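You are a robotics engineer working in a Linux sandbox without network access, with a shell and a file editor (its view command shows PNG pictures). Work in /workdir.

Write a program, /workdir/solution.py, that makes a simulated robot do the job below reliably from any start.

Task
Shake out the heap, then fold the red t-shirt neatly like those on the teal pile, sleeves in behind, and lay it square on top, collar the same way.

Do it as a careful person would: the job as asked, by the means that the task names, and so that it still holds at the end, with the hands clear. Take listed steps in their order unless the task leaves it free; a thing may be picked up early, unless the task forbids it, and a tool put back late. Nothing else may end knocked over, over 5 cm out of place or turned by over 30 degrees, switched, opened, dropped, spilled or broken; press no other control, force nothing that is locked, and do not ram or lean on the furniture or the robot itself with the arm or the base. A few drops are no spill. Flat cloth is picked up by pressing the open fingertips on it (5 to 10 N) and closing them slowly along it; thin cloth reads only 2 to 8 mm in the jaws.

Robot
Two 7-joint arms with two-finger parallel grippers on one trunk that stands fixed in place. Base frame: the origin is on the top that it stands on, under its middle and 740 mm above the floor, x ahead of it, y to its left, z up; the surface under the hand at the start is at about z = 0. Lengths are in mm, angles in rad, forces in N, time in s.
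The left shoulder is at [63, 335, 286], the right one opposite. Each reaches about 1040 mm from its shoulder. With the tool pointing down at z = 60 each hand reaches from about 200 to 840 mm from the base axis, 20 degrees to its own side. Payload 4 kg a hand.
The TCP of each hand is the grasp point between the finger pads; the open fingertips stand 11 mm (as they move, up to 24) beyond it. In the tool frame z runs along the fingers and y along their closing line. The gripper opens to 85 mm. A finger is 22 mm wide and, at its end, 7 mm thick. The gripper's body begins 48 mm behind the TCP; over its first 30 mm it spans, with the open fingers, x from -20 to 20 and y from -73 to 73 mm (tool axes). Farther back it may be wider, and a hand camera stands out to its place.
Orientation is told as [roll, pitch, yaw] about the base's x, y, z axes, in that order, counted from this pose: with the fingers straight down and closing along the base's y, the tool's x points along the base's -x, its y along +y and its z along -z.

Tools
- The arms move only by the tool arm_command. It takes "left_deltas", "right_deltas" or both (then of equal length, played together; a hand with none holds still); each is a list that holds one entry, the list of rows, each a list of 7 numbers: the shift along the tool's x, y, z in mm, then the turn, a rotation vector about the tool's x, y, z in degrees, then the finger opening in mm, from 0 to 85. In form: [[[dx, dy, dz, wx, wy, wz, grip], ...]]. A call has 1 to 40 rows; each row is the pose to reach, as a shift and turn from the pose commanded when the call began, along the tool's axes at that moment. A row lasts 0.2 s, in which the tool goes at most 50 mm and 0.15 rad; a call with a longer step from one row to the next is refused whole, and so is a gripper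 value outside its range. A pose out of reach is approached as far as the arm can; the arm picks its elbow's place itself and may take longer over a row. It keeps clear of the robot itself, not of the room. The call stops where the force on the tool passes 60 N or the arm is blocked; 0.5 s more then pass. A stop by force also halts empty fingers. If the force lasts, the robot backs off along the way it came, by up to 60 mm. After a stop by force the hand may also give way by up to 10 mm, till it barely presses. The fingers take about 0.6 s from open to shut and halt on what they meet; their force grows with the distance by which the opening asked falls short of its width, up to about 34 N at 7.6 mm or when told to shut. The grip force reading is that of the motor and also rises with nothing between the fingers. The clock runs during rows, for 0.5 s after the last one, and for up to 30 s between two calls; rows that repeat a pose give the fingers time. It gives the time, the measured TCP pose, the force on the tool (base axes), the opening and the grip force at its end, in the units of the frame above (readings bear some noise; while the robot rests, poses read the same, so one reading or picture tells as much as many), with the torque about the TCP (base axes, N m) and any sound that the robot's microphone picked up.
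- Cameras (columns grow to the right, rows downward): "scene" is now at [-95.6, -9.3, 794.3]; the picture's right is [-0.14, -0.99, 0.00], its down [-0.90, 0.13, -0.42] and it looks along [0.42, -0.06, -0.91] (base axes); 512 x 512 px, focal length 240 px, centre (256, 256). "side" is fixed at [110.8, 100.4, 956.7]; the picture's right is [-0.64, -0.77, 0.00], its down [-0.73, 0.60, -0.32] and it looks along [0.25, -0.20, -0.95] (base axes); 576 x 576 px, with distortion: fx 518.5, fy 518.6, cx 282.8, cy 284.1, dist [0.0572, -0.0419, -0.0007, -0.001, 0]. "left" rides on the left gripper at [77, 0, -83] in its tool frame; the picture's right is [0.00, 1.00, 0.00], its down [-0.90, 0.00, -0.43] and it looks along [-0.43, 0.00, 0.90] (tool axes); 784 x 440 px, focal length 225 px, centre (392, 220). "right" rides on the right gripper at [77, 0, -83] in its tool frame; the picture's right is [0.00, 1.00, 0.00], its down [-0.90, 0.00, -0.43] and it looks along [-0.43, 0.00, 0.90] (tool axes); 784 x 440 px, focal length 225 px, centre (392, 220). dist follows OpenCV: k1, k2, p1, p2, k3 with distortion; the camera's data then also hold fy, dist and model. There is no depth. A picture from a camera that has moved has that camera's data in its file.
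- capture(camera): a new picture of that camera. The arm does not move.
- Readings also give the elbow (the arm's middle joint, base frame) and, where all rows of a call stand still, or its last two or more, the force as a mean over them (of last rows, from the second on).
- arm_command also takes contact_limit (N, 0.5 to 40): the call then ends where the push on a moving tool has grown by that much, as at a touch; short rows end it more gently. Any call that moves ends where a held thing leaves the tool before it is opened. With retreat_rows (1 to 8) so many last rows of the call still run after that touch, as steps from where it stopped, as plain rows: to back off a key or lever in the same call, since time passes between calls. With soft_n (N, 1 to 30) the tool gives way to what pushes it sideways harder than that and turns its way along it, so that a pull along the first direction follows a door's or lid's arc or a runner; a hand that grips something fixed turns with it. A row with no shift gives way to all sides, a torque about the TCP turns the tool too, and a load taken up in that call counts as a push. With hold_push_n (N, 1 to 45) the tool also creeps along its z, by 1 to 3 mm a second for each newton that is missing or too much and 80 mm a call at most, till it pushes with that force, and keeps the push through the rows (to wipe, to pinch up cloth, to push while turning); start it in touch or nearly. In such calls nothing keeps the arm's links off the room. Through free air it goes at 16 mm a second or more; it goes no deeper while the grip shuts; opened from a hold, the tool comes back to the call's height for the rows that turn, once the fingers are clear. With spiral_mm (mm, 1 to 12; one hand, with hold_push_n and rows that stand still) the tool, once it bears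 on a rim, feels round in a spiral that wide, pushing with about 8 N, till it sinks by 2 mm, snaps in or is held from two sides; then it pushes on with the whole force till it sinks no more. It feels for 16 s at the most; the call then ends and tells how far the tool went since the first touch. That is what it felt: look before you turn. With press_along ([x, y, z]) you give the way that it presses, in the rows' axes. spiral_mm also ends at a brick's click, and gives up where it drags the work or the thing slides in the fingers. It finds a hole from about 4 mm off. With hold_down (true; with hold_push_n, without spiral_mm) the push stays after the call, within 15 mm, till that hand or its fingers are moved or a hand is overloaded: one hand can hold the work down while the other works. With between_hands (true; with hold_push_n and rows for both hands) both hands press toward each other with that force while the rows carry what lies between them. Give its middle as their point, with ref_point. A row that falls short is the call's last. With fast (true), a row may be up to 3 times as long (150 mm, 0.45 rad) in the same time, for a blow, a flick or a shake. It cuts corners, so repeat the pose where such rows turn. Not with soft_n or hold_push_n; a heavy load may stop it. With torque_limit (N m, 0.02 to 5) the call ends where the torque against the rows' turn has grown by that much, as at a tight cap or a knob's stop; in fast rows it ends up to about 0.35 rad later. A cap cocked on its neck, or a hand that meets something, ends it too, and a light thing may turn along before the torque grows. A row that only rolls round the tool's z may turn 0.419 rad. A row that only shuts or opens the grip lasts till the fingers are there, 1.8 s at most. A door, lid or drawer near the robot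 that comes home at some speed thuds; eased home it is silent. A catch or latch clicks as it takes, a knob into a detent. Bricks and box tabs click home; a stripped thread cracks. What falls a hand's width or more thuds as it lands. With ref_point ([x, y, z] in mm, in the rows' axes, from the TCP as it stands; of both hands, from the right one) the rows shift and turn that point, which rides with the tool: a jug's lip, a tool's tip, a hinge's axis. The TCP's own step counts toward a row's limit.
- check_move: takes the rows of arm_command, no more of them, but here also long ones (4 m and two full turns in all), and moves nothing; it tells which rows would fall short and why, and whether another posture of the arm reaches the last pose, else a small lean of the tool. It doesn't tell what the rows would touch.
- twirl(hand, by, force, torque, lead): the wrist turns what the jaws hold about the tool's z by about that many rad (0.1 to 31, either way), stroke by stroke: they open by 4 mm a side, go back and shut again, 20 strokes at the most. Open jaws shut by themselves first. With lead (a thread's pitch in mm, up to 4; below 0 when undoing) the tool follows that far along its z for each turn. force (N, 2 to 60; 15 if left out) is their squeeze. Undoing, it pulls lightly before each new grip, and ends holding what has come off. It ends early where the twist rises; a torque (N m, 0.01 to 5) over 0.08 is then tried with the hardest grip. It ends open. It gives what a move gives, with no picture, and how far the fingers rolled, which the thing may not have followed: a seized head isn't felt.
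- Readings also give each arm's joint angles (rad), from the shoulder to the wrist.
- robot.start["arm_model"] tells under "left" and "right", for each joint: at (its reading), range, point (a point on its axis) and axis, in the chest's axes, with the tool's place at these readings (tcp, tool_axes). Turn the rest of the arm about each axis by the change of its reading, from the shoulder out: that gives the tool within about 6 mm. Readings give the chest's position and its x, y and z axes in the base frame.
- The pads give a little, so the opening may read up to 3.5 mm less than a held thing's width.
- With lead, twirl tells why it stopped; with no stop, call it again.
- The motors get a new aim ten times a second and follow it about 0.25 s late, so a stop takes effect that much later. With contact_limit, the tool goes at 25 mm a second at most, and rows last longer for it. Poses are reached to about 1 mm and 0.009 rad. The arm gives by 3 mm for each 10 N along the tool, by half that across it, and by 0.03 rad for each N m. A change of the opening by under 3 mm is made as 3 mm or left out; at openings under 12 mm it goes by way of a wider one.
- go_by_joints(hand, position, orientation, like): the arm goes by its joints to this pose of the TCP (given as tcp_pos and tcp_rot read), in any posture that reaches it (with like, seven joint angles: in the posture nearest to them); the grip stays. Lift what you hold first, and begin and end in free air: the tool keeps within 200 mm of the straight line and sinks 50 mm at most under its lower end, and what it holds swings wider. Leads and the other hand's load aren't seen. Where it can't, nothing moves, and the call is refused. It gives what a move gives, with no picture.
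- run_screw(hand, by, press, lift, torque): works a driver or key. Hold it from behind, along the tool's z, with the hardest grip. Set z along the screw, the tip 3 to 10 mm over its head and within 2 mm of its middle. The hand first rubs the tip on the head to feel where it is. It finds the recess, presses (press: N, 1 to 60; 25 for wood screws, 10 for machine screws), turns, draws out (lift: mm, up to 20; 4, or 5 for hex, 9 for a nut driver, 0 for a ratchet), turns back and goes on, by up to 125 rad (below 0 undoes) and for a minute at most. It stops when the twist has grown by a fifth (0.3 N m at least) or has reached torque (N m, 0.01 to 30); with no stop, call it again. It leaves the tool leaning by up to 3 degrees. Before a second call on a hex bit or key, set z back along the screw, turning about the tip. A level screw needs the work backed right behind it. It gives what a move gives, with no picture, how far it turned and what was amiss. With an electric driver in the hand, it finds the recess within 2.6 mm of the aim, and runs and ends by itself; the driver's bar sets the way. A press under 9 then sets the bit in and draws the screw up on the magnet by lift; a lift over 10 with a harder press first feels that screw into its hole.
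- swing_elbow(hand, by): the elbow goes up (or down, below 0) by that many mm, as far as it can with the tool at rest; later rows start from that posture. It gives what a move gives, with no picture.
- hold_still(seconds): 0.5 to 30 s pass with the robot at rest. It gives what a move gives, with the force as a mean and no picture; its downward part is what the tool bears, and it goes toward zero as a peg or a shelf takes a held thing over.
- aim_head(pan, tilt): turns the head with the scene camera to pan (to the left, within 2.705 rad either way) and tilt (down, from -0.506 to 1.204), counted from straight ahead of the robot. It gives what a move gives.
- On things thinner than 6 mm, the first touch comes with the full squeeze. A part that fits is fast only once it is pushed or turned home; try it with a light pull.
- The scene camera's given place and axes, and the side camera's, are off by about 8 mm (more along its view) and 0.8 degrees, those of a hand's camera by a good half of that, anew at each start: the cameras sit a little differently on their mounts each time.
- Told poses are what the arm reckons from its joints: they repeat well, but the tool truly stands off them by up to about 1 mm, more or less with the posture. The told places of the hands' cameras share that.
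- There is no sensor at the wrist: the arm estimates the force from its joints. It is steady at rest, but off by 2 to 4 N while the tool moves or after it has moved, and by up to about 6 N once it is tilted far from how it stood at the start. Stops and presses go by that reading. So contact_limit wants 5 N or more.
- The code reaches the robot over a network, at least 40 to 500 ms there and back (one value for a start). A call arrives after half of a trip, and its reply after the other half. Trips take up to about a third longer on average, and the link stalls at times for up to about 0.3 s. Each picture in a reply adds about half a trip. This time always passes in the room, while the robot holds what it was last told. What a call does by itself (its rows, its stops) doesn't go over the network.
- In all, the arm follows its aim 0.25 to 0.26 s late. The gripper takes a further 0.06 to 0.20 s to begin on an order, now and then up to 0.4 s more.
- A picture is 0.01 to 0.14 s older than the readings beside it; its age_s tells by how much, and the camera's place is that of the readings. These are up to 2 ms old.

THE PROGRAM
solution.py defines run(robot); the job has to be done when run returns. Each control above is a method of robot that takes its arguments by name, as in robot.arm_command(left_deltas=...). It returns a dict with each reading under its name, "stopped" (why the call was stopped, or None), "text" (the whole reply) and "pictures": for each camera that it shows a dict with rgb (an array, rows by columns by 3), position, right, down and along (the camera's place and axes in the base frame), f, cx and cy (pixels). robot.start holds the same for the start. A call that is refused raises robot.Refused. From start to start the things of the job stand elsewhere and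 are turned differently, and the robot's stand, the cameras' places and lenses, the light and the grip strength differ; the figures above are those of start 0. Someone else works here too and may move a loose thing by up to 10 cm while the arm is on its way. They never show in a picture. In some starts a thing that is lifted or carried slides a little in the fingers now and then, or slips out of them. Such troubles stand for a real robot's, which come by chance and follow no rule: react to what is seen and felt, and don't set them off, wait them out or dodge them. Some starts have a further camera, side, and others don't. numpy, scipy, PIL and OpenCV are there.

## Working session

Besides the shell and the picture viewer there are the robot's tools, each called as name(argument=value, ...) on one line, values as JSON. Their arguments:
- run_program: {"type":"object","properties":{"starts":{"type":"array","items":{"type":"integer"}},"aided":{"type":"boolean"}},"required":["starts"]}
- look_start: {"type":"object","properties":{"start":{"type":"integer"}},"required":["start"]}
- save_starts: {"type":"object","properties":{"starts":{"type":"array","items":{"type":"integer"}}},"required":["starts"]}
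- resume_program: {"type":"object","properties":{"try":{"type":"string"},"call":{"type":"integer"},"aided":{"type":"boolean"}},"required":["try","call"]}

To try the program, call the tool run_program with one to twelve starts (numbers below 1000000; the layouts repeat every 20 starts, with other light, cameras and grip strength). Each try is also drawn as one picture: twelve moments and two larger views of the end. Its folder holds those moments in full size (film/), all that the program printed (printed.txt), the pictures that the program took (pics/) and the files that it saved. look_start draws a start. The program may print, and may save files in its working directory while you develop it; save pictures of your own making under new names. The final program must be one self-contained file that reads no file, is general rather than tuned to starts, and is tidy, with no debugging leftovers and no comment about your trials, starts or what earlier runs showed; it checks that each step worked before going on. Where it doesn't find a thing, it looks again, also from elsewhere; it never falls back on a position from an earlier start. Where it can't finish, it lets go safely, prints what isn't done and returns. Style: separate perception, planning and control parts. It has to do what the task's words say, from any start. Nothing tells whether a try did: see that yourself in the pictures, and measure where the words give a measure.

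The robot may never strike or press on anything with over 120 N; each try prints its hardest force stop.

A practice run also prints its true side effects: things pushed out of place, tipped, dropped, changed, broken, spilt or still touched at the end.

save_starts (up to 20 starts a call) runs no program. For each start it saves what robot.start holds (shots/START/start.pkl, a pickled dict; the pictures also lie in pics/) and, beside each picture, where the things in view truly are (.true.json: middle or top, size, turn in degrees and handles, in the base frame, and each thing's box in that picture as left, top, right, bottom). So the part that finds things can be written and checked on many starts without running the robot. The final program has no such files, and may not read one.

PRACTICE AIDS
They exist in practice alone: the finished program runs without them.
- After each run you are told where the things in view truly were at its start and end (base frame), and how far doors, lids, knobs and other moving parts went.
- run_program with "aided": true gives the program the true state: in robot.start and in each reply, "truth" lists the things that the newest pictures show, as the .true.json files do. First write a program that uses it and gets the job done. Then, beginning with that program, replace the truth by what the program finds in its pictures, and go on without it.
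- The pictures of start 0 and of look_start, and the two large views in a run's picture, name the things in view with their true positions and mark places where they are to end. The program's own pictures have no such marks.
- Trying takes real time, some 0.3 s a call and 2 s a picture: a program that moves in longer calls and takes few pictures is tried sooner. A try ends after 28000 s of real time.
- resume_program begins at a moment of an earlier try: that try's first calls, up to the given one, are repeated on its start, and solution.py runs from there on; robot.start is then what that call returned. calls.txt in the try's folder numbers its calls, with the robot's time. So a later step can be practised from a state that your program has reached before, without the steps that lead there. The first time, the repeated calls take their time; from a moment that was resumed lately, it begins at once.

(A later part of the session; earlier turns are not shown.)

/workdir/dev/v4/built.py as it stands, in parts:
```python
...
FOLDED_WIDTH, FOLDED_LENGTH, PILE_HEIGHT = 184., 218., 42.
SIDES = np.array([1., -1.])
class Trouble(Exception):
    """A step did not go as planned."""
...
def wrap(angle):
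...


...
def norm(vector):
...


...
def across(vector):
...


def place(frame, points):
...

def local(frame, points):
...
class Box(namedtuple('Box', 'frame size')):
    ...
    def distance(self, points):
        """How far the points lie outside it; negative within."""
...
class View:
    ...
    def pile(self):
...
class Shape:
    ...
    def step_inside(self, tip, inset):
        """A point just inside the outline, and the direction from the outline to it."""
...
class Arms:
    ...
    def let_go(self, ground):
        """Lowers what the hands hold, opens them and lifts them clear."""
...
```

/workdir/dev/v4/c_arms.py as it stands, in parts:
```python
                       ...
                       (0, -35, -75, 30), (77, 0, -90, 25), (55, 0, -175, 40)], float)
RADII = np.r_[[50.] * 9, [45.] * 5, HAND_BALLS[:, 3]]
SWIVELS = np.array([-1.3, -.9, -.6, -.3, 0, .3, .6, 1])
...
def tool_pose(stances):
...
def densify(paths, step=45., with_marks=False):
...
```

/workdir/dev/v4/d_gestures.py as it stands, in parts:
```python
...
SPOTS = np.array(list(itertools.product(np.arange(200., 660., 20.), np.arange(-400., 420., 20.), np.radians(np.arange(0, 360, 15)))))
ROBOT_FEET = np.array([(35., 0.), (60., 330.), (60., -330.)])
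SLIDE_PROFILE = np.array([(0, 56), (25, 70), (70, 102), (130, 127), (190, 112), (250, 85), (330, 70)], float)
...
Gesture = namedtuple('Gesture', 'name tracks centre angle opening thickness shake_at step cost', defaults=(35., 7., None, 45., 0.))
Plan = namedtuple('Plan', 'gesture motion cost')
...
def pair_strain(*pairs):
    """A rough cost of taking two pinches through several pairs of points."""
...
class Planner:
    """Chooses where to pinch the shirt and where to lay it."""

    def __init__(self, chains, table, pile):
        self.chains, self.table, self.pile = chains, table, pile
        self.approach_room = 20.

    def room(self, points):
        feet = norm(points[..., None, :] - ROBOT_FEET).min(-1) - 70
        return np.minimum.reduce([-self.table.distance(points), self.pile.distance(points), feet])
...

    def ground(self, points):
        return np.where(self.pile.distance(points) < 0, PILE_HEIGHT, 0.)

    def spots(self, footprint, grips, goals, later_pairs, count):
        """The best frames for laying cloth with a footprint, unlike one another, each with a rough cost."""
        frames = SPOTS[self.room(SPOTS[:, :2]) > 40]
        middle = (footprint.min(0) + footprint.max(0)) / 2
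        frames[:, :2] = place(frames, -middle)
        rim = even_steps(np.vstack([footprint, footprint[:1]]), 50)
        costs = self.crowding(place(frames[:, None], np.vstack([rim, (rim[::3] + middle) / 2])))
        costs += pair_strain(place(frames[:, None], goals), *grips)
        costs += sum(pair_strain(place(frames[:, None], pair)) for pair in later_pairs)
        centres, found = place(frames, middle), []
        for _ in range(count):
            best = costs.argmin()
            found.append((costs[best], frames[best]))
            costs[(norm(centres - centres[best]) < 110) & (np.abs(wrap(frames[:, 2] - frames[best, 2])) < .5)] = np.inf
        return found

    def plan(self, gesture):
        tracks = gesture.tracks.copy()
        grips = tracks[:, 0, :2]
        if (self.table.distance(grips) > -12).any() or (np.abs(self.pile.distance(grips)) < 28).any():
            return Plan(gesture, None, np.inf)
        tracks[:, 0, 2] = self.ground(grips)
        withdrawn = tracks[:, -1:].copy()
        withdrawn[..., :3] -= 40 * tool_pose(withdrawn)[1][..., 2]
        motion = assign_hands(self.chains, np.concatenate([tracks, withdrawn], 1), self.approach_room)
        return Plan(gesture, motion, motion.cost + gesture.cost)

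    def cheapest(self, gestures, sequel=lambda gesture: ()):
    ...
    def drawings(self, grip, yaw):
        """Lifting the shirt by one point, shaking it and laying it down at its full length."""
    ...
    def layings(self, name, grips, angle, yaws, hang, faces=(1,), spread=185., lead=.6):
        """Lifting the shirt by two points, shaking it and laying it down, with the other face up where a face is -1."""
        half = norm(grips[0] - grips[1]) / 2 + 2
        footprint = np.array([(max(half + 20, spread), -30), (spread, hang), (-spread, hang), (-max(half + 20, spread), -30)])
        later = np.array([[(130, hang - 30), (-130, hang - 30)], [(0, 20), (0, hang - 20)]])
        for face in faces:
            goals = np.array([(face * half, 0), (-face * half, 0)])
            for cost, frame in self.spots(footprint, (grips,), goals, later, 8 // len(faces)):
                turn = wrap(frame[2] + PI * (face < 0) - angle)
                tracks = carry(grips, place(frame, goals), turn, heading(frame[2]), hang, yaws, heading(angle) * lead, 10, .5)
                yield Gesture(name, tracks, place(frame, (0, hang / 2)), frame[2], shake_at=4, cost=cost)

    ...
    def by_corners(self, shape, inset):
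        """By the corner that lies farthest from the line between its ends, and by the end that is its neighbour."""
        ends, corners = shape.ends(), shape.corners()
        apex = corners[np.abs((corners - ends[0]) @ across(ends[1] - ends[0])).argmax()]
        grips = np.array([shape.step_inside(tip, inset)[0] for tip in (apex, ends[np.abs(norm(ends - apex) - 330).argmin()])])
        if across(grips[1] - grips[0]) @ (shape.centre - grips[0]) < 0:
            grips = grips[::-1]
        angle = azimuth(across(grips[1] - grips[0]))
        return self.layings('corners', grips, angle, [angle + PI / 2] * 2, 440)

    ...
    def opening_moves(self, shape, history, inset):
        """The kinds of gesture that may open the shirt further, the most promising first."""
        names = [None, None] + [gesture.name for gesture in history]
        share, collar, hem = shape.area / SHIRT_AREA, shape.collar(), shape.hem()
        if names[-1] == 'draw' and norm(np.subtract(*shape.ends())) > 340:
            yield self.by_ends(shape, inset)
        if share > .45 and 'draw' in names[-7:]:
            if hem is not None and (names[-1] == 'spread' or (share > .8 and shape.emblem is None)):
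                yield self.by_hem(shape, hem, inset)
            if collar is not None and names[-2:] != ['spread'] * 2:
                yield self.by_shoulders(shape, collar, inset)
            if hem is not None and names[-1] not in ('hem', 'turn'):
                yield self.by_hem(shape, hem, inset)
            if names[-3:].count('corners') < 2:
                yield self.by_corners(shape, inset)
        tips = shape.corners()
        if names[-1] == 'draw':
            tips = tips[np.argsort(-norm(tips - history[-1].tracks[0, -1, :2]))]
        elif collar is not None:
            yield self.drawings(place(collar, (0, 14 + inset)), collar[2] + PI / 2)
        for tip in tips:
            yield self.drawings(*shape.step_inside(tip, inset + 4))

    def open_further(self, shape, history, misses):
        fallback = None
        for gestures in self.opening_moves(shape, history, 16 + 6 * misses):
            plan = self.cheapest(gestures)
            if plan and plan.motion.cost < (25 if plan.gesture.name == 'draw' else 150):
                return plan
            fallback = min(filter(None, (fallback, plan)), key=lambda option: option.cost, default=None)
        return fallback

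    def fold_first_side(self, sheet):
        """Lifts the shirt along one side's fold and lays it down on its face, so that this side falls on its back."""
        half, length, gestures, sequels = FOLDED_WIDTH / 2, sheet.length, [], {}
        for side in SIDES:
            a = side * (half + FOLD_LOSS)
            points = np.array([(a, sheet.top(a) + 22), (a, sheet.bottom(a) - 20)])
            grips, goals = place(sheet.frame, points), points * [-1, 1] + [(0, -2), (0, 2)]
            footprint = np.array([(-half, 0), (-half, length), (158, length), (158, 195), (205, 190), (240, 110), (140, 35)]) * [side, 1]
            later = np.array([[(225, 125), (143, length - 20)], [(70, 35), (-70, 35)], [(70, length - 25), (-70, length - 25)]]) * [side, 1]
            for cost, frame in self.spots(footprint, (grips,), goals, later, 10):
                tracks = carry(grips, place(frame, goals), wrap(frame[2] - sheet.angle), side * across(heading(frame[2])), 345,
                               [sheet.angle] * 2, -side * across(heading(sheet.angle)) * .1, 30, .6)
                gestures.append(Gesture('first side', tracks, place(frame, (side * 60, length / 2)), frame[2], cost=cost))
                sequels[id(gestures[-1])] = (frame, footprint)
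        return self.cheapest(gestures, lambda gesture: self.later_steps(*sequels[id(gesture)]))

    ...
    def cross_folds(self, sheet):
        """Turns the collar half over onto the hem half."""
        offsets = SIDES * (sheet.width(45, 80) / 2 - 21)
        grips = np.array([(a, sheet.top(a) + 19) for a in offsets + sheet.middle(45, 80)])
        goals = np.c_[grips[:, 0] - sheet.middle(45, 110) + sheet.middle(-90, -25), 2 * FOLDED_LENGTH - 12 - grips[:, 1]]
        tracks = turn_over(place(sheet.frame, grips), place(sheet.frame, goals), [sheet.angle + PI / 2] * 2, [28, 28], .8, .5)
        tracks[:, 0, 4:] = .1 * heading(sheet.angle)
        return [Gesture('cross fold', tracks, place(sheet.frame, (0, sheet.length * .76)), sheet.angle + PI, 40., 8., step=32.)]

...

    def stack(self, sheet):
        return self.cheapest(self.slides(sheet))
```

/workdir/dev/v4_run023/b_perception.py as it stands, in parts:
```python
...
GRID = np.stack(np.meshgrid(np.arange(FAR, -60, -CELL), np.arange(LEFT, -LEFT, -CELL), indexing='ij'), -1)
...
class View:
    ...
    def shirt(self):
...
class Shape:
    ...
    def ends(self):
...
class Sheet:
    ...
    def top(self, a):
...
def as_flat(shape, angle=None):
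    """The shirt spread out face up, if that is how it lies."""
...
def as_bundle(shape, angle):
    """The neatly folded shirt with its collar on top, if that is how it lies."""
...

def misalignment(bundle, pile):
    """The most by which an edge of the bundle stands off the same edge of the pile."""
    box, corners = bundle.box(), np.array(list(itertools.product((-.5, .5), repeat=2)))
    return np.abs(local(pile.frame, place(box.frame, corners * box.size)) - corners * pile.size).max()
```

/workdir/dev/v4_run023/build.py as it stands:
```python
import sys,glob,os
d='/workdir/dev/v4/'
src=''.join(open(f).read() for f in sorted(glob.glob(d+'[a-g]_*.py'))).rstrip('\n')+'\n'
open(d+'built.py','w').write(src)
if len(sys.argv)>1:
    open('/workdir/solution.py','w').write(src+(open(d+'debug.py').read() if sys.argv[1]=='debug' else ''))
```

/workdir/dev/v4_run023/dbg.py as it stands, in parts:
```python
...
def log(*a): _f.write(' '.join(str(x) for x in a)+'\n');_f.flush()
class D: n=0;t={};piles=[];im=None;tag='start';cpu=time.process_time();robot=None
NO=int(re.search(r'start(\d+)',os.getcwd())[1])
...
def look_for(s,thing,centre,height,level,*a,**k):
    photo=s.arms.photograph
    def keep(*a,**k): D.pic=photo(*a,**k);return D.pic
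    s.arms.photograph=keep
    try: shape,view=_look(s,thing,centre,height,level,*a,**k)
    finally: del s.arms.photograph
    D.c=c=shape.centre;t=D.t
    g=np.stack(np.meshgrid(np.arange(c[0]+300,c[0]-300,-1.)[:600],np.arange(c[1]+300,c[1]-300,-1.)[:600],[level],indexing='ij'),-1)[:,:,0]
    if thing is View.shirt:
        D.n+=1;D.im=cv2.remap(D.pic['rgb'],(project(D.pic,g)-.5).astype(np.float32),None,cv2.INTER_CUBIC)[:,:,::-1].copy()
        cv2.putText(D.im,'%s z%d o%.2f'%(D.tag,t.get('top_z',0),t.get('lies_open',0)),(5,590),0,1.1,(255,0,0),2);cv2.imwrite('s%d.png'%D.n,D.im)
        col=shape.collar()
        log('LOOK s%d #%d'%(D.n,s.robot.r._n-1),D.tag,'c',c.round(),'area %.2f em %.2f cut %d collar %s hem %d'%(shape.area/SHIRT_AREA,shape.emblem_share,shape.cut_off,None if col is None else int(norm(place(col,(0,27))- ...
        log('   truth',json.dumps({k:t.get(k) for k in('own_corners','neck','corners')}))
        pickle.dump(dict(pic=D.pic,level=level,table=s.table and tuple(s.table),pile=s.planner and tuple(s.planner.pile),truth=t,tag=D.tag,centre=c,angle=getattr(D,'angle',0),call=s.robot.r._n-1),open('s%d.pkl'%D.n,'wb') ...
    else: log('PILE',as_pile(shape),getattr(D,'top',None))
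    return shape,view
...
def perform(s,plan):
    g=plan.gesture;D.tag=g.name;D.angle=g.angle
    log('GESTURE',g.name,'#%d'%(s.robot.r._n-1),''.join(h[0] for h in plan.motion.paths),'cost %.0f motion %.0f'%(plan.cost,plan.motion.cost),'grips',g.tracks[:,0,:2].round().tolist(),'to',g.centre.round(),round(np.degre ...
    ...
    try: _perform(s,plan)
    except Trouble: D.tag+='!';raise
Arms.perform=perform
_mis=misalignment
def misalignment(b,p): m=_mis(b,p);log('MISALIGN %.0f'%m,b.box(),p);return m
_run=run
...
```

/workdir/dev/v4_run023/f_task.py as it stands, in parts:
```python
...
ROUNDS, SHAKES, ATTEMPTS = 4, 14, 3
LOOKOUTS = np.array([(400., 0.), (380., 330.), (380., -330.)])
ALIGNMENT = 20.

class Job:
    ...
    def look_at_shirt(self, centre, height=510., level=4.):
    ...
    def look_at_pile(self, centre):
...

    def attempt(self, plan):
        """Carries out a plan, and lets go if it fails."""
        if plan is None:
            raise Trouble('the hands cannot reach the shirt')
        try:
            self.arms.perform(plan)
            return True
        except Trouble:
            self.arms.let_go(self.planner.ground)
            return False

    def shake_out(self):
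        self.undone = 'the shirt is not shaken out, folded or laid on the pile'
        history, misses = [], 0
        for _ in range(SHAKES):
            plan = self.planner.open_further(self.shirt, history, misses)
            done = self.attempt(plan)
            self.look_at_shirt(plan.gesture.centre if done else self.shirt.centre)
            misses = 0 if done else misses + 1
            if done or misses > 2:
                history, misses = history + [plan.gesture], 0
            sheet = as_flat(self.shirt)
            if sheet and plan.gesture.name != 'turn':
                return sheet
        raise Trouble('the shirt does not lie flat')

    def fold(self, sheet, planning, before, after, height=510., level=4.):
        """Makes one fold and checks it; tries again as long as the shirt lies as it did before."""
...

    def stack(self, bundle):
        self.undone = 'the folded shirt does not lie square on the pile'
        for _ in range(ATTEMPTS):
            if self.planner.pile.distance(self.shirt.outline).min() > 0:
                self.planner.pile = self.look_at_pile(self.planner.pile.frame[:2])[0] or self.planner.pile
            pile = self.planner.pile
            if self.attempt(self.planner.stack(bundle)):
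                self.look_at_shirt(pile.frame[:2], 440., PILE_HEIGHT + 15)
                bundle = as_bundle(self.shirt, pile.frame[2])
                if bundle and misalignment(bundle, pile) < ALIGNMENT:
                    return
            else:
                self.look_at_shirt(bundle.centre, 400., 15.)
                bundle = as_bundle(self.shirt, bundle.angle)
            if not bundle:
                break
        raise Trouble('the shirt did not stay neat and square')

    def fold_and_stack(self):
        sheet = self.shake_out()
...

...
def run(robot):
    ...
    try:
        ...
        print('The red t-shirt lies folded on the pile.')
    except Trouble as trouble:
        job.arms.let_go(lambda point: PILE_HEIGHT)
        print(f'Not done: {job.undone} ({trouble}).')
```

```bash
cd /workdir/dev/v4; python3 - <<'E'
s=open('d_gestures.py').read()
s=s.replace("""    def ground(self, points):""",'''    def brushing(self, tracks):
        """A cost for the cloth that hangs between carrying hands sweeping over the pile."""
        below = np.linspace(tracks[0, 2:6, :2], tracks[-1, 2:6, :2], 3)
        return ((np.maximum(50 - self.pile.distance(below), 0) / 25) ** 2).sum()

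    def clearance(self, paths):
        """How near the hands come to the pile."""
        tcp, axes = tool_pose(np.vstack(list(densify(paths).values())))
        corners = tcp[:, None] + HAND_CORNERS @ np.swapaxes(axes, 1, 2)
        return np.maximum(self.pile.distance(corners[..., :2]), corners[..., 2] - PILE_HEIGHT).min()

    def ground(self, points):''')
s=s.replace("""        costs += sum(pair_strain(place(frames[:, None], pair)) for pair in later_pairs)
        centres, found = place(frames, middle), []
""","""        costs += sum(pair_strain(place(frames[:, None], pair)) for pair in later_pairs)
        costs += ((np.maximum(90 - self.pile.distance(place(frames[:, None], goals)), 0) / 12) ** 2).sum(1)
        centres, found = place(frames, middle), []
        costs += (norm(centres - WORKPLACE) / 110) ** 2
""")
s=s.replace("""        return Plan(gesture, motion, motion.cost + gesture.cost)
""","""        if motion.paths and gesture.name != 'stack' and not self.ground(grips).any():
            clearance = self.clearance(motion.paths)
            motion = motion._replace(cost=motion.cost + (max(25 - clearance, 0) / 3) ** 2 if clearance > 4 else np.inf)
        return Plan(gesture, motion, motion.cost + gesture.cost)
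""")
s=s.replace("shake_at=4, cost=cost)","shake_at=4, cost=cost + self.brushing(tracks))")
s=s.replace("""                gestures.append(Gesture('first side', tracks, place(frame, (side * 60, length / 2)), frame[2], cost=cost))""",
"""                cost += self.brushing(tracks)
                gestures.append(Gesture('first side', tracks, place(frame, (side * 60, length / 2)), frame[2], cost=cost))""")
s=s.replace("ROBOT_FEET = np.array([(35., 0.), (60., 330.), (60., -330.)])","ROBOT_FEET, WORKPLACE = np.array([(35., 0.), (60., 330.), (60., -330.)]), np.array([420., 0.])")
s=s.replace("""        for tip in tips:
            yield self.drawings(*shape.step_inside(tip, inset + 4))
""","""        for tip in (*tips, shape.points[np.abs(self.pile.distance(shape.points)).argmax()]):
            yield self.drawings(*shape.step_inside(tip, inset + 4))
""")
open('d_gestures.py','w').write(s)
s=open('c_arms.py').read()
s=s.replace("RADII = np.r_","HAND_CORNERS = np.array([(x, side * y, z) for x in (-20, 20) for side in SIDES for y, z in ((25, 24), (45, -10), (73, -48))])\nRADII = np.r_")
open('c_arms.py','w').write(s)
E
python3 build.py; (for n in 2 8; do python3 mock.py $n; done > ../../tmp/a.txt 2>&1 &  for n in 9 11; do python3 mock.py $n; done > ../../tmp/b.txt 2>&1; wait); cat ../../tmp/a.txt ../../tmp/b.txt
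```

```text
START 2 [ 276.79 -114.16    0.77] [1212.  840.] [ 501.36 -190.54   -2.08]
draw         cpu  2.0 cost     4 motion     3 hands r          centre [424. -42.] angle  150 rows 58 joints 2
stretch      cpu  1.1 cost     9 motion     6 hands rl         centre [400.  35.] angle   90 rows 52 joints 2
corners      cpu  1.3 cost    51 motion     9 hands rl         centre [407.  -8.] angle -150 rows 61 joints 2
spread       cpu  1.1 cost    16 motion     5 hands rl         centre [387.  12.] angle -150 rows 60 joints 2
first side   cpu 14.8 cost    67 motion    24 hands rl         centre [408.  27.] angle   60 rows 66 joints 2
second side  cpu  0.3 cost     8 motion     8 hands rl         centre [384.  40.] angle   60 rows 25 joints 2
cross fold   cpu  0.3 cost    10 motion    10 hands rl         centre [411. 153.] angle -120 rows 38 joints 2
stack        cpu  0.9 cost    43 motion     7 hands lr         centre [ 448. -286.] angle -119 rows 52 joints 2
The red t-shirt lies folded on the pile.
START 8 [ 270.3  -110.31    0.79] [1194.  846.] [ 506.34 -219.93   -2.02]
draw         cpu  1.8 cost     4 motion     3 hands r          centre [424. -62.] angle  150 rows 58 joints 2
stretch      cpu  1.1 cost     8 motion     6 hands rl         centre [400.  15.] angle   90 rows 52 joints 2
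corners      cpu  1.3 cost    34 motion     4 hands rl         centre [406. -24.] angle -165 rows 61 joints 2
spread       cpu  1.0 cost    13 motion     5 hands rl         centre [387.  -8.] angle -150 rows 60 joints 2
first side   cpu 11.6 cost    60 motion    23 hands rl         centre [408.   7.] angle   60 rows 66 joints 3
second side  cpu  0.4 cost     1 motion     1 hands rl         centre [384.  20.] angle   60 rows 25 joints 2
cross fold   cpu  0.5 cost    21 motion    21 hands lr         centre [411. 133.] angle -120 rows 40 joints 2
stack        cpu  1.0 cost    48 motion     7 hands lr         centre [ 458. -318.] angle -116 rows 53 joints 2
The red t-shirt lies folded on the pile.
START 9 [ 259.69 -180.31    0.79] [1206.  804.] [ 549.95 -322.53   -2.18]
draw         cpu  1.8 cost     3 motion     1 hands r          centre [462. -24.] angle  120 rows 63 joints 2
stretch      cpu  1.2 cost     9 motion     7 hands lr         centre [380.  -5.] angle   90 rows 52 joints 2
corners      cpu  1.1 cost    40 motion     6 hands rl         centre [ 389. -111.] angle -135 rows 61 joints 2
spread       cpu  0.9 cost    17 motion     4 hands rl         centre [389. -71.] angle -135 rows 60 joints 2
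first side   cpu 12.4 cost    24 motion     9 hands lr         centre [390. -10.] angle  -45 rows 55 joints 2
second side  cpu  0.2 cost     1 motion     1 hands lr         centre [409.   8.] angle  -45 rows 25 joints 2
cross fold   cpu  0.3 cost    20 motion    20 hands rl         centre [511. -48.] angle  135 rows 40 joints 2
stack        cpu  1.2 cost    66 motion    40 hands rl         centre [ 487. -412.] angle -125 rows 76 joints 2
The red t-shirt lies folded on the pile.
START 11 [ 291.51 -123.04    0.79] [1194.  810.] [ 498.82 -214.42   -2.15]
draw         cpu  1.8 cost     4 motion     3 hands r          centre [482.  36.] angle  120 rows 60 joints 2
stretch      cpu  1.5 cost     8 motion     6 hands lr         centre [400.  15.] angle   90 rows 52 joints 2
corners      cpu  1.3 cost    42 motion     4 hands rl         centre [386.  -4.] angle -165 rows 61 joints 2
spread       cpu  1.0 cost    16 motion     5 hands rl         centre [387.  -8.] angle -150 rows 60 joints 2
first side   cpu 12.2 cost    63 motion    23 hands rl         centre [408.   7.] angle   60 rows 66 joints 3
second side  cpu  0.4 cost     2 motion     2 hands rl         centre [384.  20.] angle   60 rows 25 joints 2
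cross fold   cpu  0.5 cost    21 motion    21 hands lr         centre [411. 133.] angle -120 rows 40 joints 2
stack        cpu  1.0 cost    41 motion     7 hands lr         centre [ 439. -306.] angle -123 rows 53 joints 2
The red t-shirt lies folded on the pile.
```

```bash
cd /workdir/dev/v4; python3 - <<'E'
s=open('d_gestures.py').read()
s=s.replace("        self.approach_room = 20.\n","        self.misses = 0\n")
s=s.replace("self.approach_room)","20 + 15 * self.misses)")
s=s.replace('''    """Chooses where to pinch the shirt and where to lay it."""''','''    """Chooses where to pinch the shirt and where to lay it. After a miss it pinches farther in and leaves more room."""''')
s=s.replace("""    def open_further(self, shape, history, misses):
        fallback = None
        for gestures in self.opening_moves(shape, history, 16 + 6 * misses):""","""    def open_further(self, shape, history):
        fallback = None
        for gestures in self.opening_moves(shape, history, 16 + 6 * self.misses):""")
s=s.replace("sheet.top(a) + 19) for a in offsets","sheet.top(a) + 19 + 4 * self.misses) for a in offsets")
s=s.replace("""        apex = corners[np.abs((corners - ends[0]) @ across(ends[1] - ends[0])).argmax()]
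""","""        apex = corners[(np.abs((corners - ends[0]) @ across(ends[1] - ends[0])) * (self.pile.distance(corners) > 30)).argmax()]
""")
open('d_gestures.py','w').write(s)

s=open('b_perception.py').read()
a=s.index('def misalignment')
s=s[:a]+'''def misalignment(bundle, pile, view):
    """The most by which an edge of the bundle stands off the same edge of the pile, as seen before and as seen now."""
    box, corners = bundle.box(), np.array(list(itertools.product((-.5, .5), repeat=2)))
    offsets = local(pile.frame, place(box.frame, corners * box.size)) - corners * (pile.size + 6)
    showing = np.sort(box.distance(GRID[view.teal]))[:-30]
    return max(np.abs(offsets).max(), showing.max(initial=0))


'''
open('b_perception.py','w').write(s)

s=open('f_task.py').read()
s=s.replace("ALIGNMENT = 20.","ALIGNMENT = 21.\nSETBACKS = (Trouble, ValueError, IndexError)")
a=s.index('    def attempt');b=s.index('    def fold(')
s=s[:a]+'''    def attempt(self, plan):
        """Carries out a plan and tells whether that went well; lets go if it did not."""
        if plan is None:
            raise Trouble('the hands cannot reach the shirt')
        try:
            self.arms.perform(plan)
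        except Trouble:
            self.arms.let_go(self.planner.ground)
            self.planner.misses = (self.planner.misses + 1) % ATTEMPTS
            return False
        self.planner.misses = 0
        return True

    def shake_out(self):
        self.undone = 'the shirt is not shaken out, folded or laid on the pile'
        history = []
        for _ in range(SHAKES):
            plan = self.planner.open_further(self.shirt, history)
            self.look_at_shirt(plan.gesture.centre if self.attempt(plan) else self.shirt.centre)
            if not self.planner.misses:
                history.append(plan.gesture)
            sheet = as_flat(self.shirt)
            if sheet and plan.gesture.name != 'turn':
                return sheet
        raise Trouble('the shirt does not lie flat')

'''+s[b:]
a=s.index('    def stack');b=s.index('    def fold_and_stack')
s=s[:a]+'''    def stack(self, bundle):
        """Lays the bundle on the pile and checks it; tries again as long as it lies neatly beside the pile."""
        self.undone = 'the folded shirt does not lie square on the pile'
        for _ in range(ATTEMPTS):
            pile = self.planner.pile = self.look_at_pile(self.planner.pile.frame[:2])[0] or self.planner.pile
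            if self.attempt(self.planner.stack(bundle)):
                view = self.look_at_shirt(pile.frame[:2], 440., PILE_HEIGHT + 15)
                bundle = as_bundle(self.shirt, pile.frame[2])
                if bundle and misalignment(bundle, pile, view) < ALIGNMENT:
                    return
                break
            self.look_at_shirt(bundle.centre, 400., 15.)
            bundle = as_bundle(self.shirt, bundle.angle)
            if not bundle or pile.distance(self.shirt.outline).min() < 0:
                break
        raise Trouble('the shirt did not stay neat and square')

'''+s[b:]
s=s.replace("""            except Trouble:
                if not remaining:""","""            except SETBACKS:
                if not remaining:""")
s=s.replace("""    except Trouble as trouble:
        job.arms""","""    except SETBACKS as trouble:
        job.arms""")
open('f_task.py','w').write(s)
s=open('dbg.py').read()
s=s.replace("def misalignment(b,p): m=_mis(b,p);log('MISALIGN %.0f'%m,b.box(),p);return m","def misalignment(b,p,v): m=_mis(b,p,v);log('MISALIGN %.0f'%m,'teal %.0f'%np.sort(b.box().distance(GRID[v.teal]))[:-30].max(initial=0),'off',local(p.frame,b.box().frame[:2]),'%.2f'%wrap(b.angle-p.frame[2]),b.box().size,p.size,D.top['centre'],D.top['yaw']);return m")
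s=s.replace("""    D.c=c=shape.centre;t=D.t
""","""    c=shape.centre;t=D.t
""").replace("D.n+=1;D.im","D.c=c;D.n+=1;D.im")
s=s.replace("'z',t.get('top_z'))","'z',t.get('top_z'),'teal',getattr(D,'top',{}).get('centre'))")
s=s.replace("class D: n=0;","class D: top={'centre':0,'yaw':0};n=0;")
open('dbg.py','w').write(s)
E
cp opts.py opts_resume.py; echo 'ROUNDS=2;SHAKES=10;SETBACKS=(Trouble,)' > opts.py; python3 build.py debug; (for n in 0 1; do python3 mock.py $n; done > ../../tmp/a.txt 2>&1 &  for n in 10 13; do python3 mock.py $n; done > ../../tmp/b.txt 2>&1; wait); cat ../../tmp/a.txt ../../tmp/b.txt
```

```text
START 0 [345. 123.   0.] [1206.  798.] [236.77 433.71   0.23]
draw         cpu  2.4 cost     3 motion     3 hands r          centre [460.  -5.] angle   90 rows 58 joints 1
stretch      cpu  2.2 cost     3 motion     0 hands lr         centre [425. -20.] angle -180 rows 51 joints 2
corners      cpu  2.7 cost    19 motion    17 hands lr         centre [420. -15.] angle  -90 rows 61 joints 2
spread       cpu  1.9 cost     9 motion     7 hands lr         centre [420. -15.] angle  -90 rows 60 joints 2
first side   cpu 11.0 cost    23 motion    16 hands lr         centre [420.  66.] angle -180 rows 56 joints 2
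second side  cpu  0.3 cost     0 motion     0 hands lr         centre [420.  38.] angle -180 rows 25 joints 2
cross fold   cpu  0.5 cost    10 motion    10 hands rl         centre [309.   5.] angle    0 rows 38 joints 2
stack        cpu  0.9 cost    18 motion    15 hands rl         centre [342. 457.] angle   13 rows 48 joints 2
The red t-shirt lies folded on the pile.
START 1 [321. -72.   0.] [1188.  750.] [ 399.49 -386.94   -3.49]
draw         cpu  2.4 cost     1 motion     1 hands l          centre [480.  25.] angle  -90 rows 56 joints 1
stretch      cpu  1.8 cost     4 motion     1 hands lr         centre [445. 100.] angle -180 rows 52 joints 2
corners      cpu  2.2 cost    24 motion    20 hands lr         centre [420.   5.] angle  -90 rows 65 joints 2
spread       cpu  2.1 cost     9 motion     7 hands lr         centre [420. -15.] angle  -90 rows 60 joints 3
first side   cpu 10.5 cost    19 motion    15 hands lr         centre [468.  53.] angle  -60 rows 49 joints 2
second side  cpu  0.2 cost     0 motion     0 hands lr         centre [445.  39.] angle  -60 rows 25 joints 2
cross fold   cpu  0.3 cost    14 motion    14 hands lr         centre [471. -74.] angle  120 rows 38 joints 3
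stack        cpu  0.7 cost    23 motion    21 hands rl         centre [ 297. -350.] angle  160 rows 47 joints 2
The red t-shirt lies folded on the pile.
START 10 [336. 141.   0.] [1206.  780.] [254.51 374.94  -0.35]
draw         cpu  2.6 cost     4 motion     3 hands r          centre [442. -64.] angle  120 rows 63 joints 1
stretch      cpu  1.8 cost     3 motion     1 hands lr         centre [425. -20.] angle -180 rows 52 joints 2
corners      cpu  2.1 cost    28 motion    20 hands lr         centre [453.   8.] angle   30 rows 66 joints 2
spread       cpu  2.3 cost    11 motion     7 hands lr         centre [420.  -5.] angle   90 rows 60 joints 2
first side   cpu 13.9 cost    23 motion    15 hands rl         centre [420. -66.] angle -180 rows 56 joints 2
second side  cpu  0.2 cost     0 motion     0 hands rl         centre [420. -40.] angle  180 rows 25 joints 2
cross fold   cpu  0.4 cost     9 motion     9 hands rl         centre [309.  -7.] angle    0 rows 38 joints 2
stack        cpu  0.7 cost     8 motion     6 hands rl         centre [356. 337.] angle  -20 rows 44 joints 2
The red t-shirt lies folded on the pile.
START 13 [ 333.08 -176.45    0.02] [1182.  804.] [ 402.67 -434.89   -3.3 ]
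draw         cpu  1.9 cost     1 motion     1 hands r          centre [460.  -5.] angle   90 rows 60 joints 2
stretch      cpu  1.7 cost     3 motion     1 hands lr         centre [425. -20.] angle -180 rows 51 joints 2
corners      cpu  2.2 cost    19 motion    17 hands lr         centre [420. -15.] angle  -90 rows 61 joints 2
spread       cpu  2.1 cost     9 motion     7 hands lr         centre [420. -15.] angle  -90 rows 60 joints 2
first side   cpu 11.9 cost    13 motion     8 hands lr         centre [396.   6.] angle  -15 rows 53 joints 2
second side  cpu  0.3 cost     0 motion     0 hands lr         centre [389. -20.] angle  -15 rows 25 joints 2
cross fold   cpu  0.4 cost    43 motion    43 hands lr         centre [488. -81.] angle  165 rows 39 joints 2
stack        cpu  0.8 cost    17 motion    12 hands rl         centre [ 295. -418.] angle  171 rows 46 joints 2
The red t-shirt lies folded on the pile.
```

run_program(starts=[22,28,29,31,21,33,25,26,32,34,35,36], aided=true)

```text
start 22: the program ran to its end; ended at 998 s after 320 calls; force stops 0; side effects: none; picture: runs/032_start22/film.png
truly, at the start (base frame, mm): small red t-shirt middle [258.0, 102.0, 33.0], its own corners (two of the hem, then the upper outer ends) [[308.0, 158.0, 2.0], [268.0, 111.0, 2.0], [156.0, 146.0, 1.0], [345.0, 91.0, 1.0]], the middle of its top edge [189.0, 52.0, 9.0], 19% lying open; folded teal t-shirt middle [449.0, -285.0, 31.0], turned -29.0 degrees; folded teal t-shirt middle [442.0, -281.0, 10.0], turned -31.0 degrees
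truly, at the end (base frame, mm): small red t-shirt middle [386.0, 12.0, 6.0], its own corners (two of the hem, then the upper outer ends) [[509.0, 246.0, -1.0], [613.0, 51.0, 19.0], [284.0, -43.0, 11.0], [188.0, 143.0, 3.0]], the middle of its top edge [233.0, -111.0, 2.0], 79% lying open; folded teal t-shirt middle [449.0, -285.0, 31.0], turned -29.0 degrees; folded teal t-shirt middle [442.0, -281.0, 10.0], turned -31.0 degrees
Not done: the shirt is not folded neatly or laid on the pile (the hands cannot reach the shirt).

start 28: the program ran to its end; ended at 1035 s after 327 calls; force stops 0; side effects: none; picture: runs/032_start28/film.png
truly, at the start (base frame, mm): small red t-shirt middle [258.0, 102.0, 33.0], its own corners (two of the hem, then the upper outer ends) [[308.0, 158.0, 2.0], [268.0, 111.0, 2.0], [156.0, 146.0, 1.0], [345.0, 91.0, 1.0]], the middle of its top edge [189.0, 52.0, 9.0], 19% lying open; folded teal t-shirt middle [458.0, -317.0, 31.0], turned -26.0 degrees; folded teal t-shirt middle [453.0, -315.0, 10.0], turned -29.0 degrees
truly, at the end (base frame, mm): small red t-shirt middle [449.0, -335.0, 55.0], its own corners (two of the hem, then the upper outer ends) [[442.0, -256.0, 50.0], [498.0, -280.0, 50.0], [432.0, -268.0, 63.0], [369.0, -285.0, 54.0]], the middle of its top edge [489.0, -285.0, 80.0], 27% lying open; folded teal t-shirt middle [465.0, -320.0, 31.0], turned -25.0 degrees; folded teal t-shirt middle [454.0, -315.0, 10.0], turned -29.0 degrees
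Not done: the folded shirt does not lie square on the pile (the shirt did not stay neat and square).

start 29: the program ran to its end; ended at 951 s after 309 calls; force stops 0; side effects: none; picture: runs/032_start29/film.png
truly, at the start (base frame, mm): small red t-shirt middle [252.0, 54.0, 33.0], its own corners (two of the hem, then the upper outer ends) [[201.0, -2.0, 2.0], [241.0, 45.0, 2.0], [353.0, 10.0, 1.0], [164.0, 64.0, 1.0]], the middle of its top edge [320.0, 104.0, 9.0], 20% lying open
truly, at the end (base frame, mm): small red t-shirt middle [324.0, -90.0, 12.0], its own corners (two of the hem, then the upper outer ends) [[608.0, -155.0, 15.0], [406.0, 45.0, 2.0], [121.0, -152.0, 37.0], [323.0, 51.0, 2.0]], the middle of its top edge [154.0, -132.0, 29.0], 45% lying open
Not done: the shirt is not shaken out, folded or laid on the pile (the shirt does not lie flat).

start 31: the program ran to its end; ended at 919 s after 323 calls; force stops 0; side effects: none; picture: runs/032_start31/film.png
truly, at the start (base frame, mm): small red t-shirt middle [258.0, 102.0, 33.0], its own corners (two of the hem, then the upper outer ends) [[308.0, 158.0, 2.0], [268.0, 111.0, 2.0], [156.0, 146.0, 1.0], [345.0, 91.0, 1.0]], the middle of its top edge [189.0, 52.0, 9.0], 19% lying open; folded teal t-shirt middle [440.0, -305.0, 31.0], turned -33.0 degrees; folded teal t-shirt middle [433.0, -299.0, 10.0], turned -36.0 degrees
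truly, at the end (base frame, mm): small red t-shirt middle [428.0, -303.0, 54.0], its own corners (two of the hem, then the upper outer ends) [[428.0, -205.0, 53.0], [508.0, -258.0, 58.0], [419.0, -246.0, 61.0], [402.0, -223.0, 53.0]], the middle of its top edge [504.0, -226.0, 49.0], 27% lying open; folded teal t-shirt middle [446.0, -310.0, 31.0], turned -33.0 degrees; folded teal t-shirt middle [434.0, -300.0, 10.0], turned -36.0 degrees
Not done: the folded shirt does not lie square on the pile (the shirt did not stay neat and square).

start 21: the program ran to its end; ended at 837 s after 286 calls; force stops 0; side effects: none; picture: runs/032_start21/film.png
truly, at the start (base frame, mm): small red t-shirt middle [454.0, 90.0, 33.0], its own corners (two of the hem, then the upper outer ends) [[530.0, 94.0, 2.0], [468.0, 89.0, 2.0], [414.0, 192.0, 1.0], [509.0, 20.0, 1.0]], the middle of its top edge [371.0, 103.0, 9.0], 19% lying open; folded teal t-shirt middle [298.0, -350.0, 31.0], turned -110.0 degrees; folded teal t-shirt middle [296.0, -344.0, 10.0], turned -112.0 degrees
truly, at the end (base frame, mm): small red t-shirt middle [281.0, -353.0, 54.0], its own corners (two of the hem, then the upper outer ends) [[374.0, -337.0, 48.0], [339.0, -440.0, 55.0], [316.0, -366.0, 48.0], [296.0, -399.0, 59.0]], the middle of its top edge [391.0, -389.0, 43.0], 28% lying open; folded teal t-shirt middle [298.0, -352.0, 31.0], turned -110.0 degrees; folded teal t-shirt middle [296.0, -345.0, 10.0], turned -113.0 degrees
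Not done: the folded shirt does not lie square on the pile (the shirt did not stay neat and square).

start 33: the program ran to its end; ended at 786 s after 289 calls; force stops 0; side effects: none; picture: runs/032_start33/film.png
truly, at the start (base frame, mm): small red t-shirt middle [466.0, 10.0, 33.0], its own corners (two of the hem, then the upper outer ends) [[391.0, 6.0, 2.0], [452.0, 11.0, 2.0], [506.0, -92.0, 1.0], [411.0, 80.0, 1.0]], the middle of its top edge [549.0, -3.0, 9.0], 20% lying open; folded teal t-shirt middle [296.0, -418.0, 31.0], turned -99.0 degrees; folded teal t-shirt middle [294.0, -420.0, 10.0], turned -101.0 degrees
truly, at the end (base frame, mm): small red t-shirt middle [497.0, -45.0, 14.0], its own corners (two of the hem, then the upper outer ends) [[506.0, 110.0, 18.0], [504.0, 109.0, 10.0], [449.0, -130.0, 1.0], [340.0, -55.0, 5.0]], the middle of its top edge [516.0, -200.0, 2.0], 43% lying open
Not done: the shirt is not shaken out, folded or laid on the pile (the shirt does not lie flat).

start 25: the program ran to its end; ended at 743 s after 242 calls; force stops 0; side effects: none; picture: runs/032_start25/film.png
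truly, at the start (base frame, mm): small red t-shirt middle [196.0, -40.0, 33.0], its own corners (two of the hem, then the upper outer ends) [[121.0, -44.0, 2.0], [182.0, -39.0, 2.0], [236.0, -142.0, 1.0], [141.0, 30.0, 1.0]], the middle of its top edge [279.0, -53.0, 9.0], 19% lying open
truly, at the end (base frame, mm): small red t-shirt middle [355.0, 403.0, 54.0], its own corners (two of the hem, then the upper outer ends) [[264.0, 369.0, 53.0], [326.0, 443.0, 49.0], [298.0, 379.0, 68.0], [296.0, 345.0, 52.0]], the middle of its top edge [241.0, 436.0, 43.0], 29% lying open; folded teal t-shirt middle [343.0, 420.0, 31.0], turned 72.0 degrees; folded teal t-shirt middle [344.0, 414.0, 10.0], turned 69.0 degrees
Not done: the folded shirt does not lie square on the pile (the shirt did not stay neat and square).

start 26: the program ran to its end; ended at 839 s after 271 calls; force stops 0; side effects: none; picture: runs/032_start26/film.png
truly, at the start (base frame, mm): small red t-shirt middle [184.0, -60.0, 33.0], its own corners (two of the hem, then the upper outer ends) [[259.0, -56.0, 2.0], [198.0, -61.0, 2.0], [144.0, 42.0, 1.0], [239.0, -130.0, 1.0]], the middle of its top edge [101.0, -47.0, 9.0], 20% lying open
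truly, at the end (base frame, mm): small red t-shirt middle [310.0, -8.0, 13.0], its own corners (two of the hem, then the upper outer ends) [[236.0, -67.0, 9.0], [233.0, 38.0, 5.0], [250.0, 12.0, 5.0], [265.0, -28.0, 5.0]], the middle of its top edge [204.0, 6.0, 3.0], 30% lying open; folded teal t-shirt middle [341.0, 447.0, 31.0], turned 87.0 degrees; folded teal t-shirt middle [343.0, 445.0, 10.0], turned 83.0 degrees
Not done: the shirt is not folded neatly or laid on the pile (a fold did not come out neat).

start 32: the program ran to its end; ended at 781 s after 263 calls; force stops 0; side effects: none; picture: runs/032_start32/film.png
truly, at the start (base frame, mm): small red t-shirt middle [184.0, -60.0, 33.0], its own corners (two of the hem, then the upper outer ends) [[259.0, -56.0, 2.0], [198.0, -61.0, 2.0], [144.0, 42.0, 1.0], [239.0, -130.0, 1.0]], the middle of its top edge [101.0, -47.0, 9.0], 20% lying open
truly, at the end (base frame, mm): small red t-shirt middle [369.0, -53.0, 14.0], its own corners (two of the hem, then the upper outer ends) [[301.0, -119.0, 10.0], [281.0, -43.0, 6.0], [315.0, -47.0, 5.0], [337.0, -91.0, 5.0]], the middle of its top edge [319.0, -48.0, 33.0], 27% lying open; folded teal t-shirt middle [351.0, 407.0, 31.0], turned 118.0 degrees; folded teal t-shirt middle [355.0, 409.0, 10.0], turned 115.0 degrees
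Not done: the shirt is not folded neatly or laid on the pile (a fold did not come out neat).

start 34: the program ran to its end; ended at 668 s after 229 calls; force stops 0; side effects: none; picture: runs/032_start34/film.png
truly, at the start (base frame, mm): small red t-shirt middle [184.0, -60.0, 33.0], its own corners (two of the hem, then the upper outer ends) [[259.0, -56.0, 2.0], [198.0, -61.0, 2.0], [144.0, 42.0, 1.0], [239.0, -130.0, 1.0]], the middle of its top edge [101.0, -47.0, 9.0], 20% lying open; folded teal t-shirt middle [347.0, 346.0, 31.0], turned 64.0 degrees; folded teal t-shirt middle [349.0, 337.0, 10.0], turned 61.0 degrees
truly, at the end (base frame, mm): small red t-shirt middle [352.0, 344.0, 54.0], its own corners (two of the hem, then the upper outer ends) [[259.0, 356.0, 50.0], [296.0, 414.0, 51.0], [308.0, 366.0, 48.0], [336.0, 390.0, 54.0]], the middle of its top edge [254.0, 401.0, 43.0], 28% lying open; folded teal t-shirt middle [348.0, 349.0, 31.0], turned 64.0 degrees; folded teal t-shirt middle [349.0, 337.0, 10.0], turned 61.0 degrees
Not done: the folded shirt does not lie square on the pile (the shirt did not stay neat and square).

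start 35: the program ran to its end; ended at 626 s after 214 calls; force stops 0; side effects: none; picture: runs/032_start35/film.png
truly, at the start (base frame, mm): small red t-shirt middle [196.0, -40.0, 33.0], its own corners (two of the hem, then the upper outer ends) [[121.0, -44.0, 2.0], [182.0, -39.0, 2.0], [236.0, -142.0, 1.0], [141.0, 30.0, 1.0]], the middle of its top edge [279.0, -53.0, 9.0], 19% lying open
truly, at the end (base frame, mm): small red t-shirt middle [509.0, -45.0, 7.0], its own corners (two of the hem, then the upper outer ends) [[361.0, -214.0, 2.0], [269.0, -36.0, 7.0], [605.0, -23.0, 22.0], [646.0, -197.0, 8.0]], the middle of its top edge [680.0, 47.0, 3.0], 76% lying open; folded teal t-shirt middle [331.0, 424.0, 31.0], turned 97.0 degrees; folded teal t-shirt middle [333.0, 406.0, 10.0], turned 95.0 degrees
Not done: the shirt is not folded neatly or laid on the pile (a fold did not come out neat).

start 36: the program ran to its end; ended at 928 s after 287 calls; force stops 0; side effects: none; picture: runs/032_start36/film.png
truly, at the start (base frame, mm): small red t-shirt middle [184.0, -60.0, 33.0], its own corners (two of the hem, then the upper outer ends) [[259.0, -56.0, 2.0], [198.0, -61.0, 2.0], [144.0, 42.0, 1.0], [239.0, -130.0, 1.0]], the middle of its top edge [101.0, -47.0, 9.0], 20% lying open
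truly, at the end (base frame, mm): small red t-shirt middle [486.0, -19.0, 16.0], its own corners (two of the hem, then the upper outer ends) [[474.0, 152.0, 6.0], [455.0, 143.0, 2.0], [358.0, -97.0, 8.0], [427.0, -93.0, 1.0]], the middle of its top edge [572.0, -209.0, 33.0], 41% lying open; folded teal t-shirt middle [351.0, 387.0, 31.0], turned 107.0 degrees; folded teal t-shirt middle [353.0, 380.0, 10.0], turned 104.0 degrees
Not done: the shirt is not shaken out, folded or laid on the pile (the shirt does not lie flat).
```

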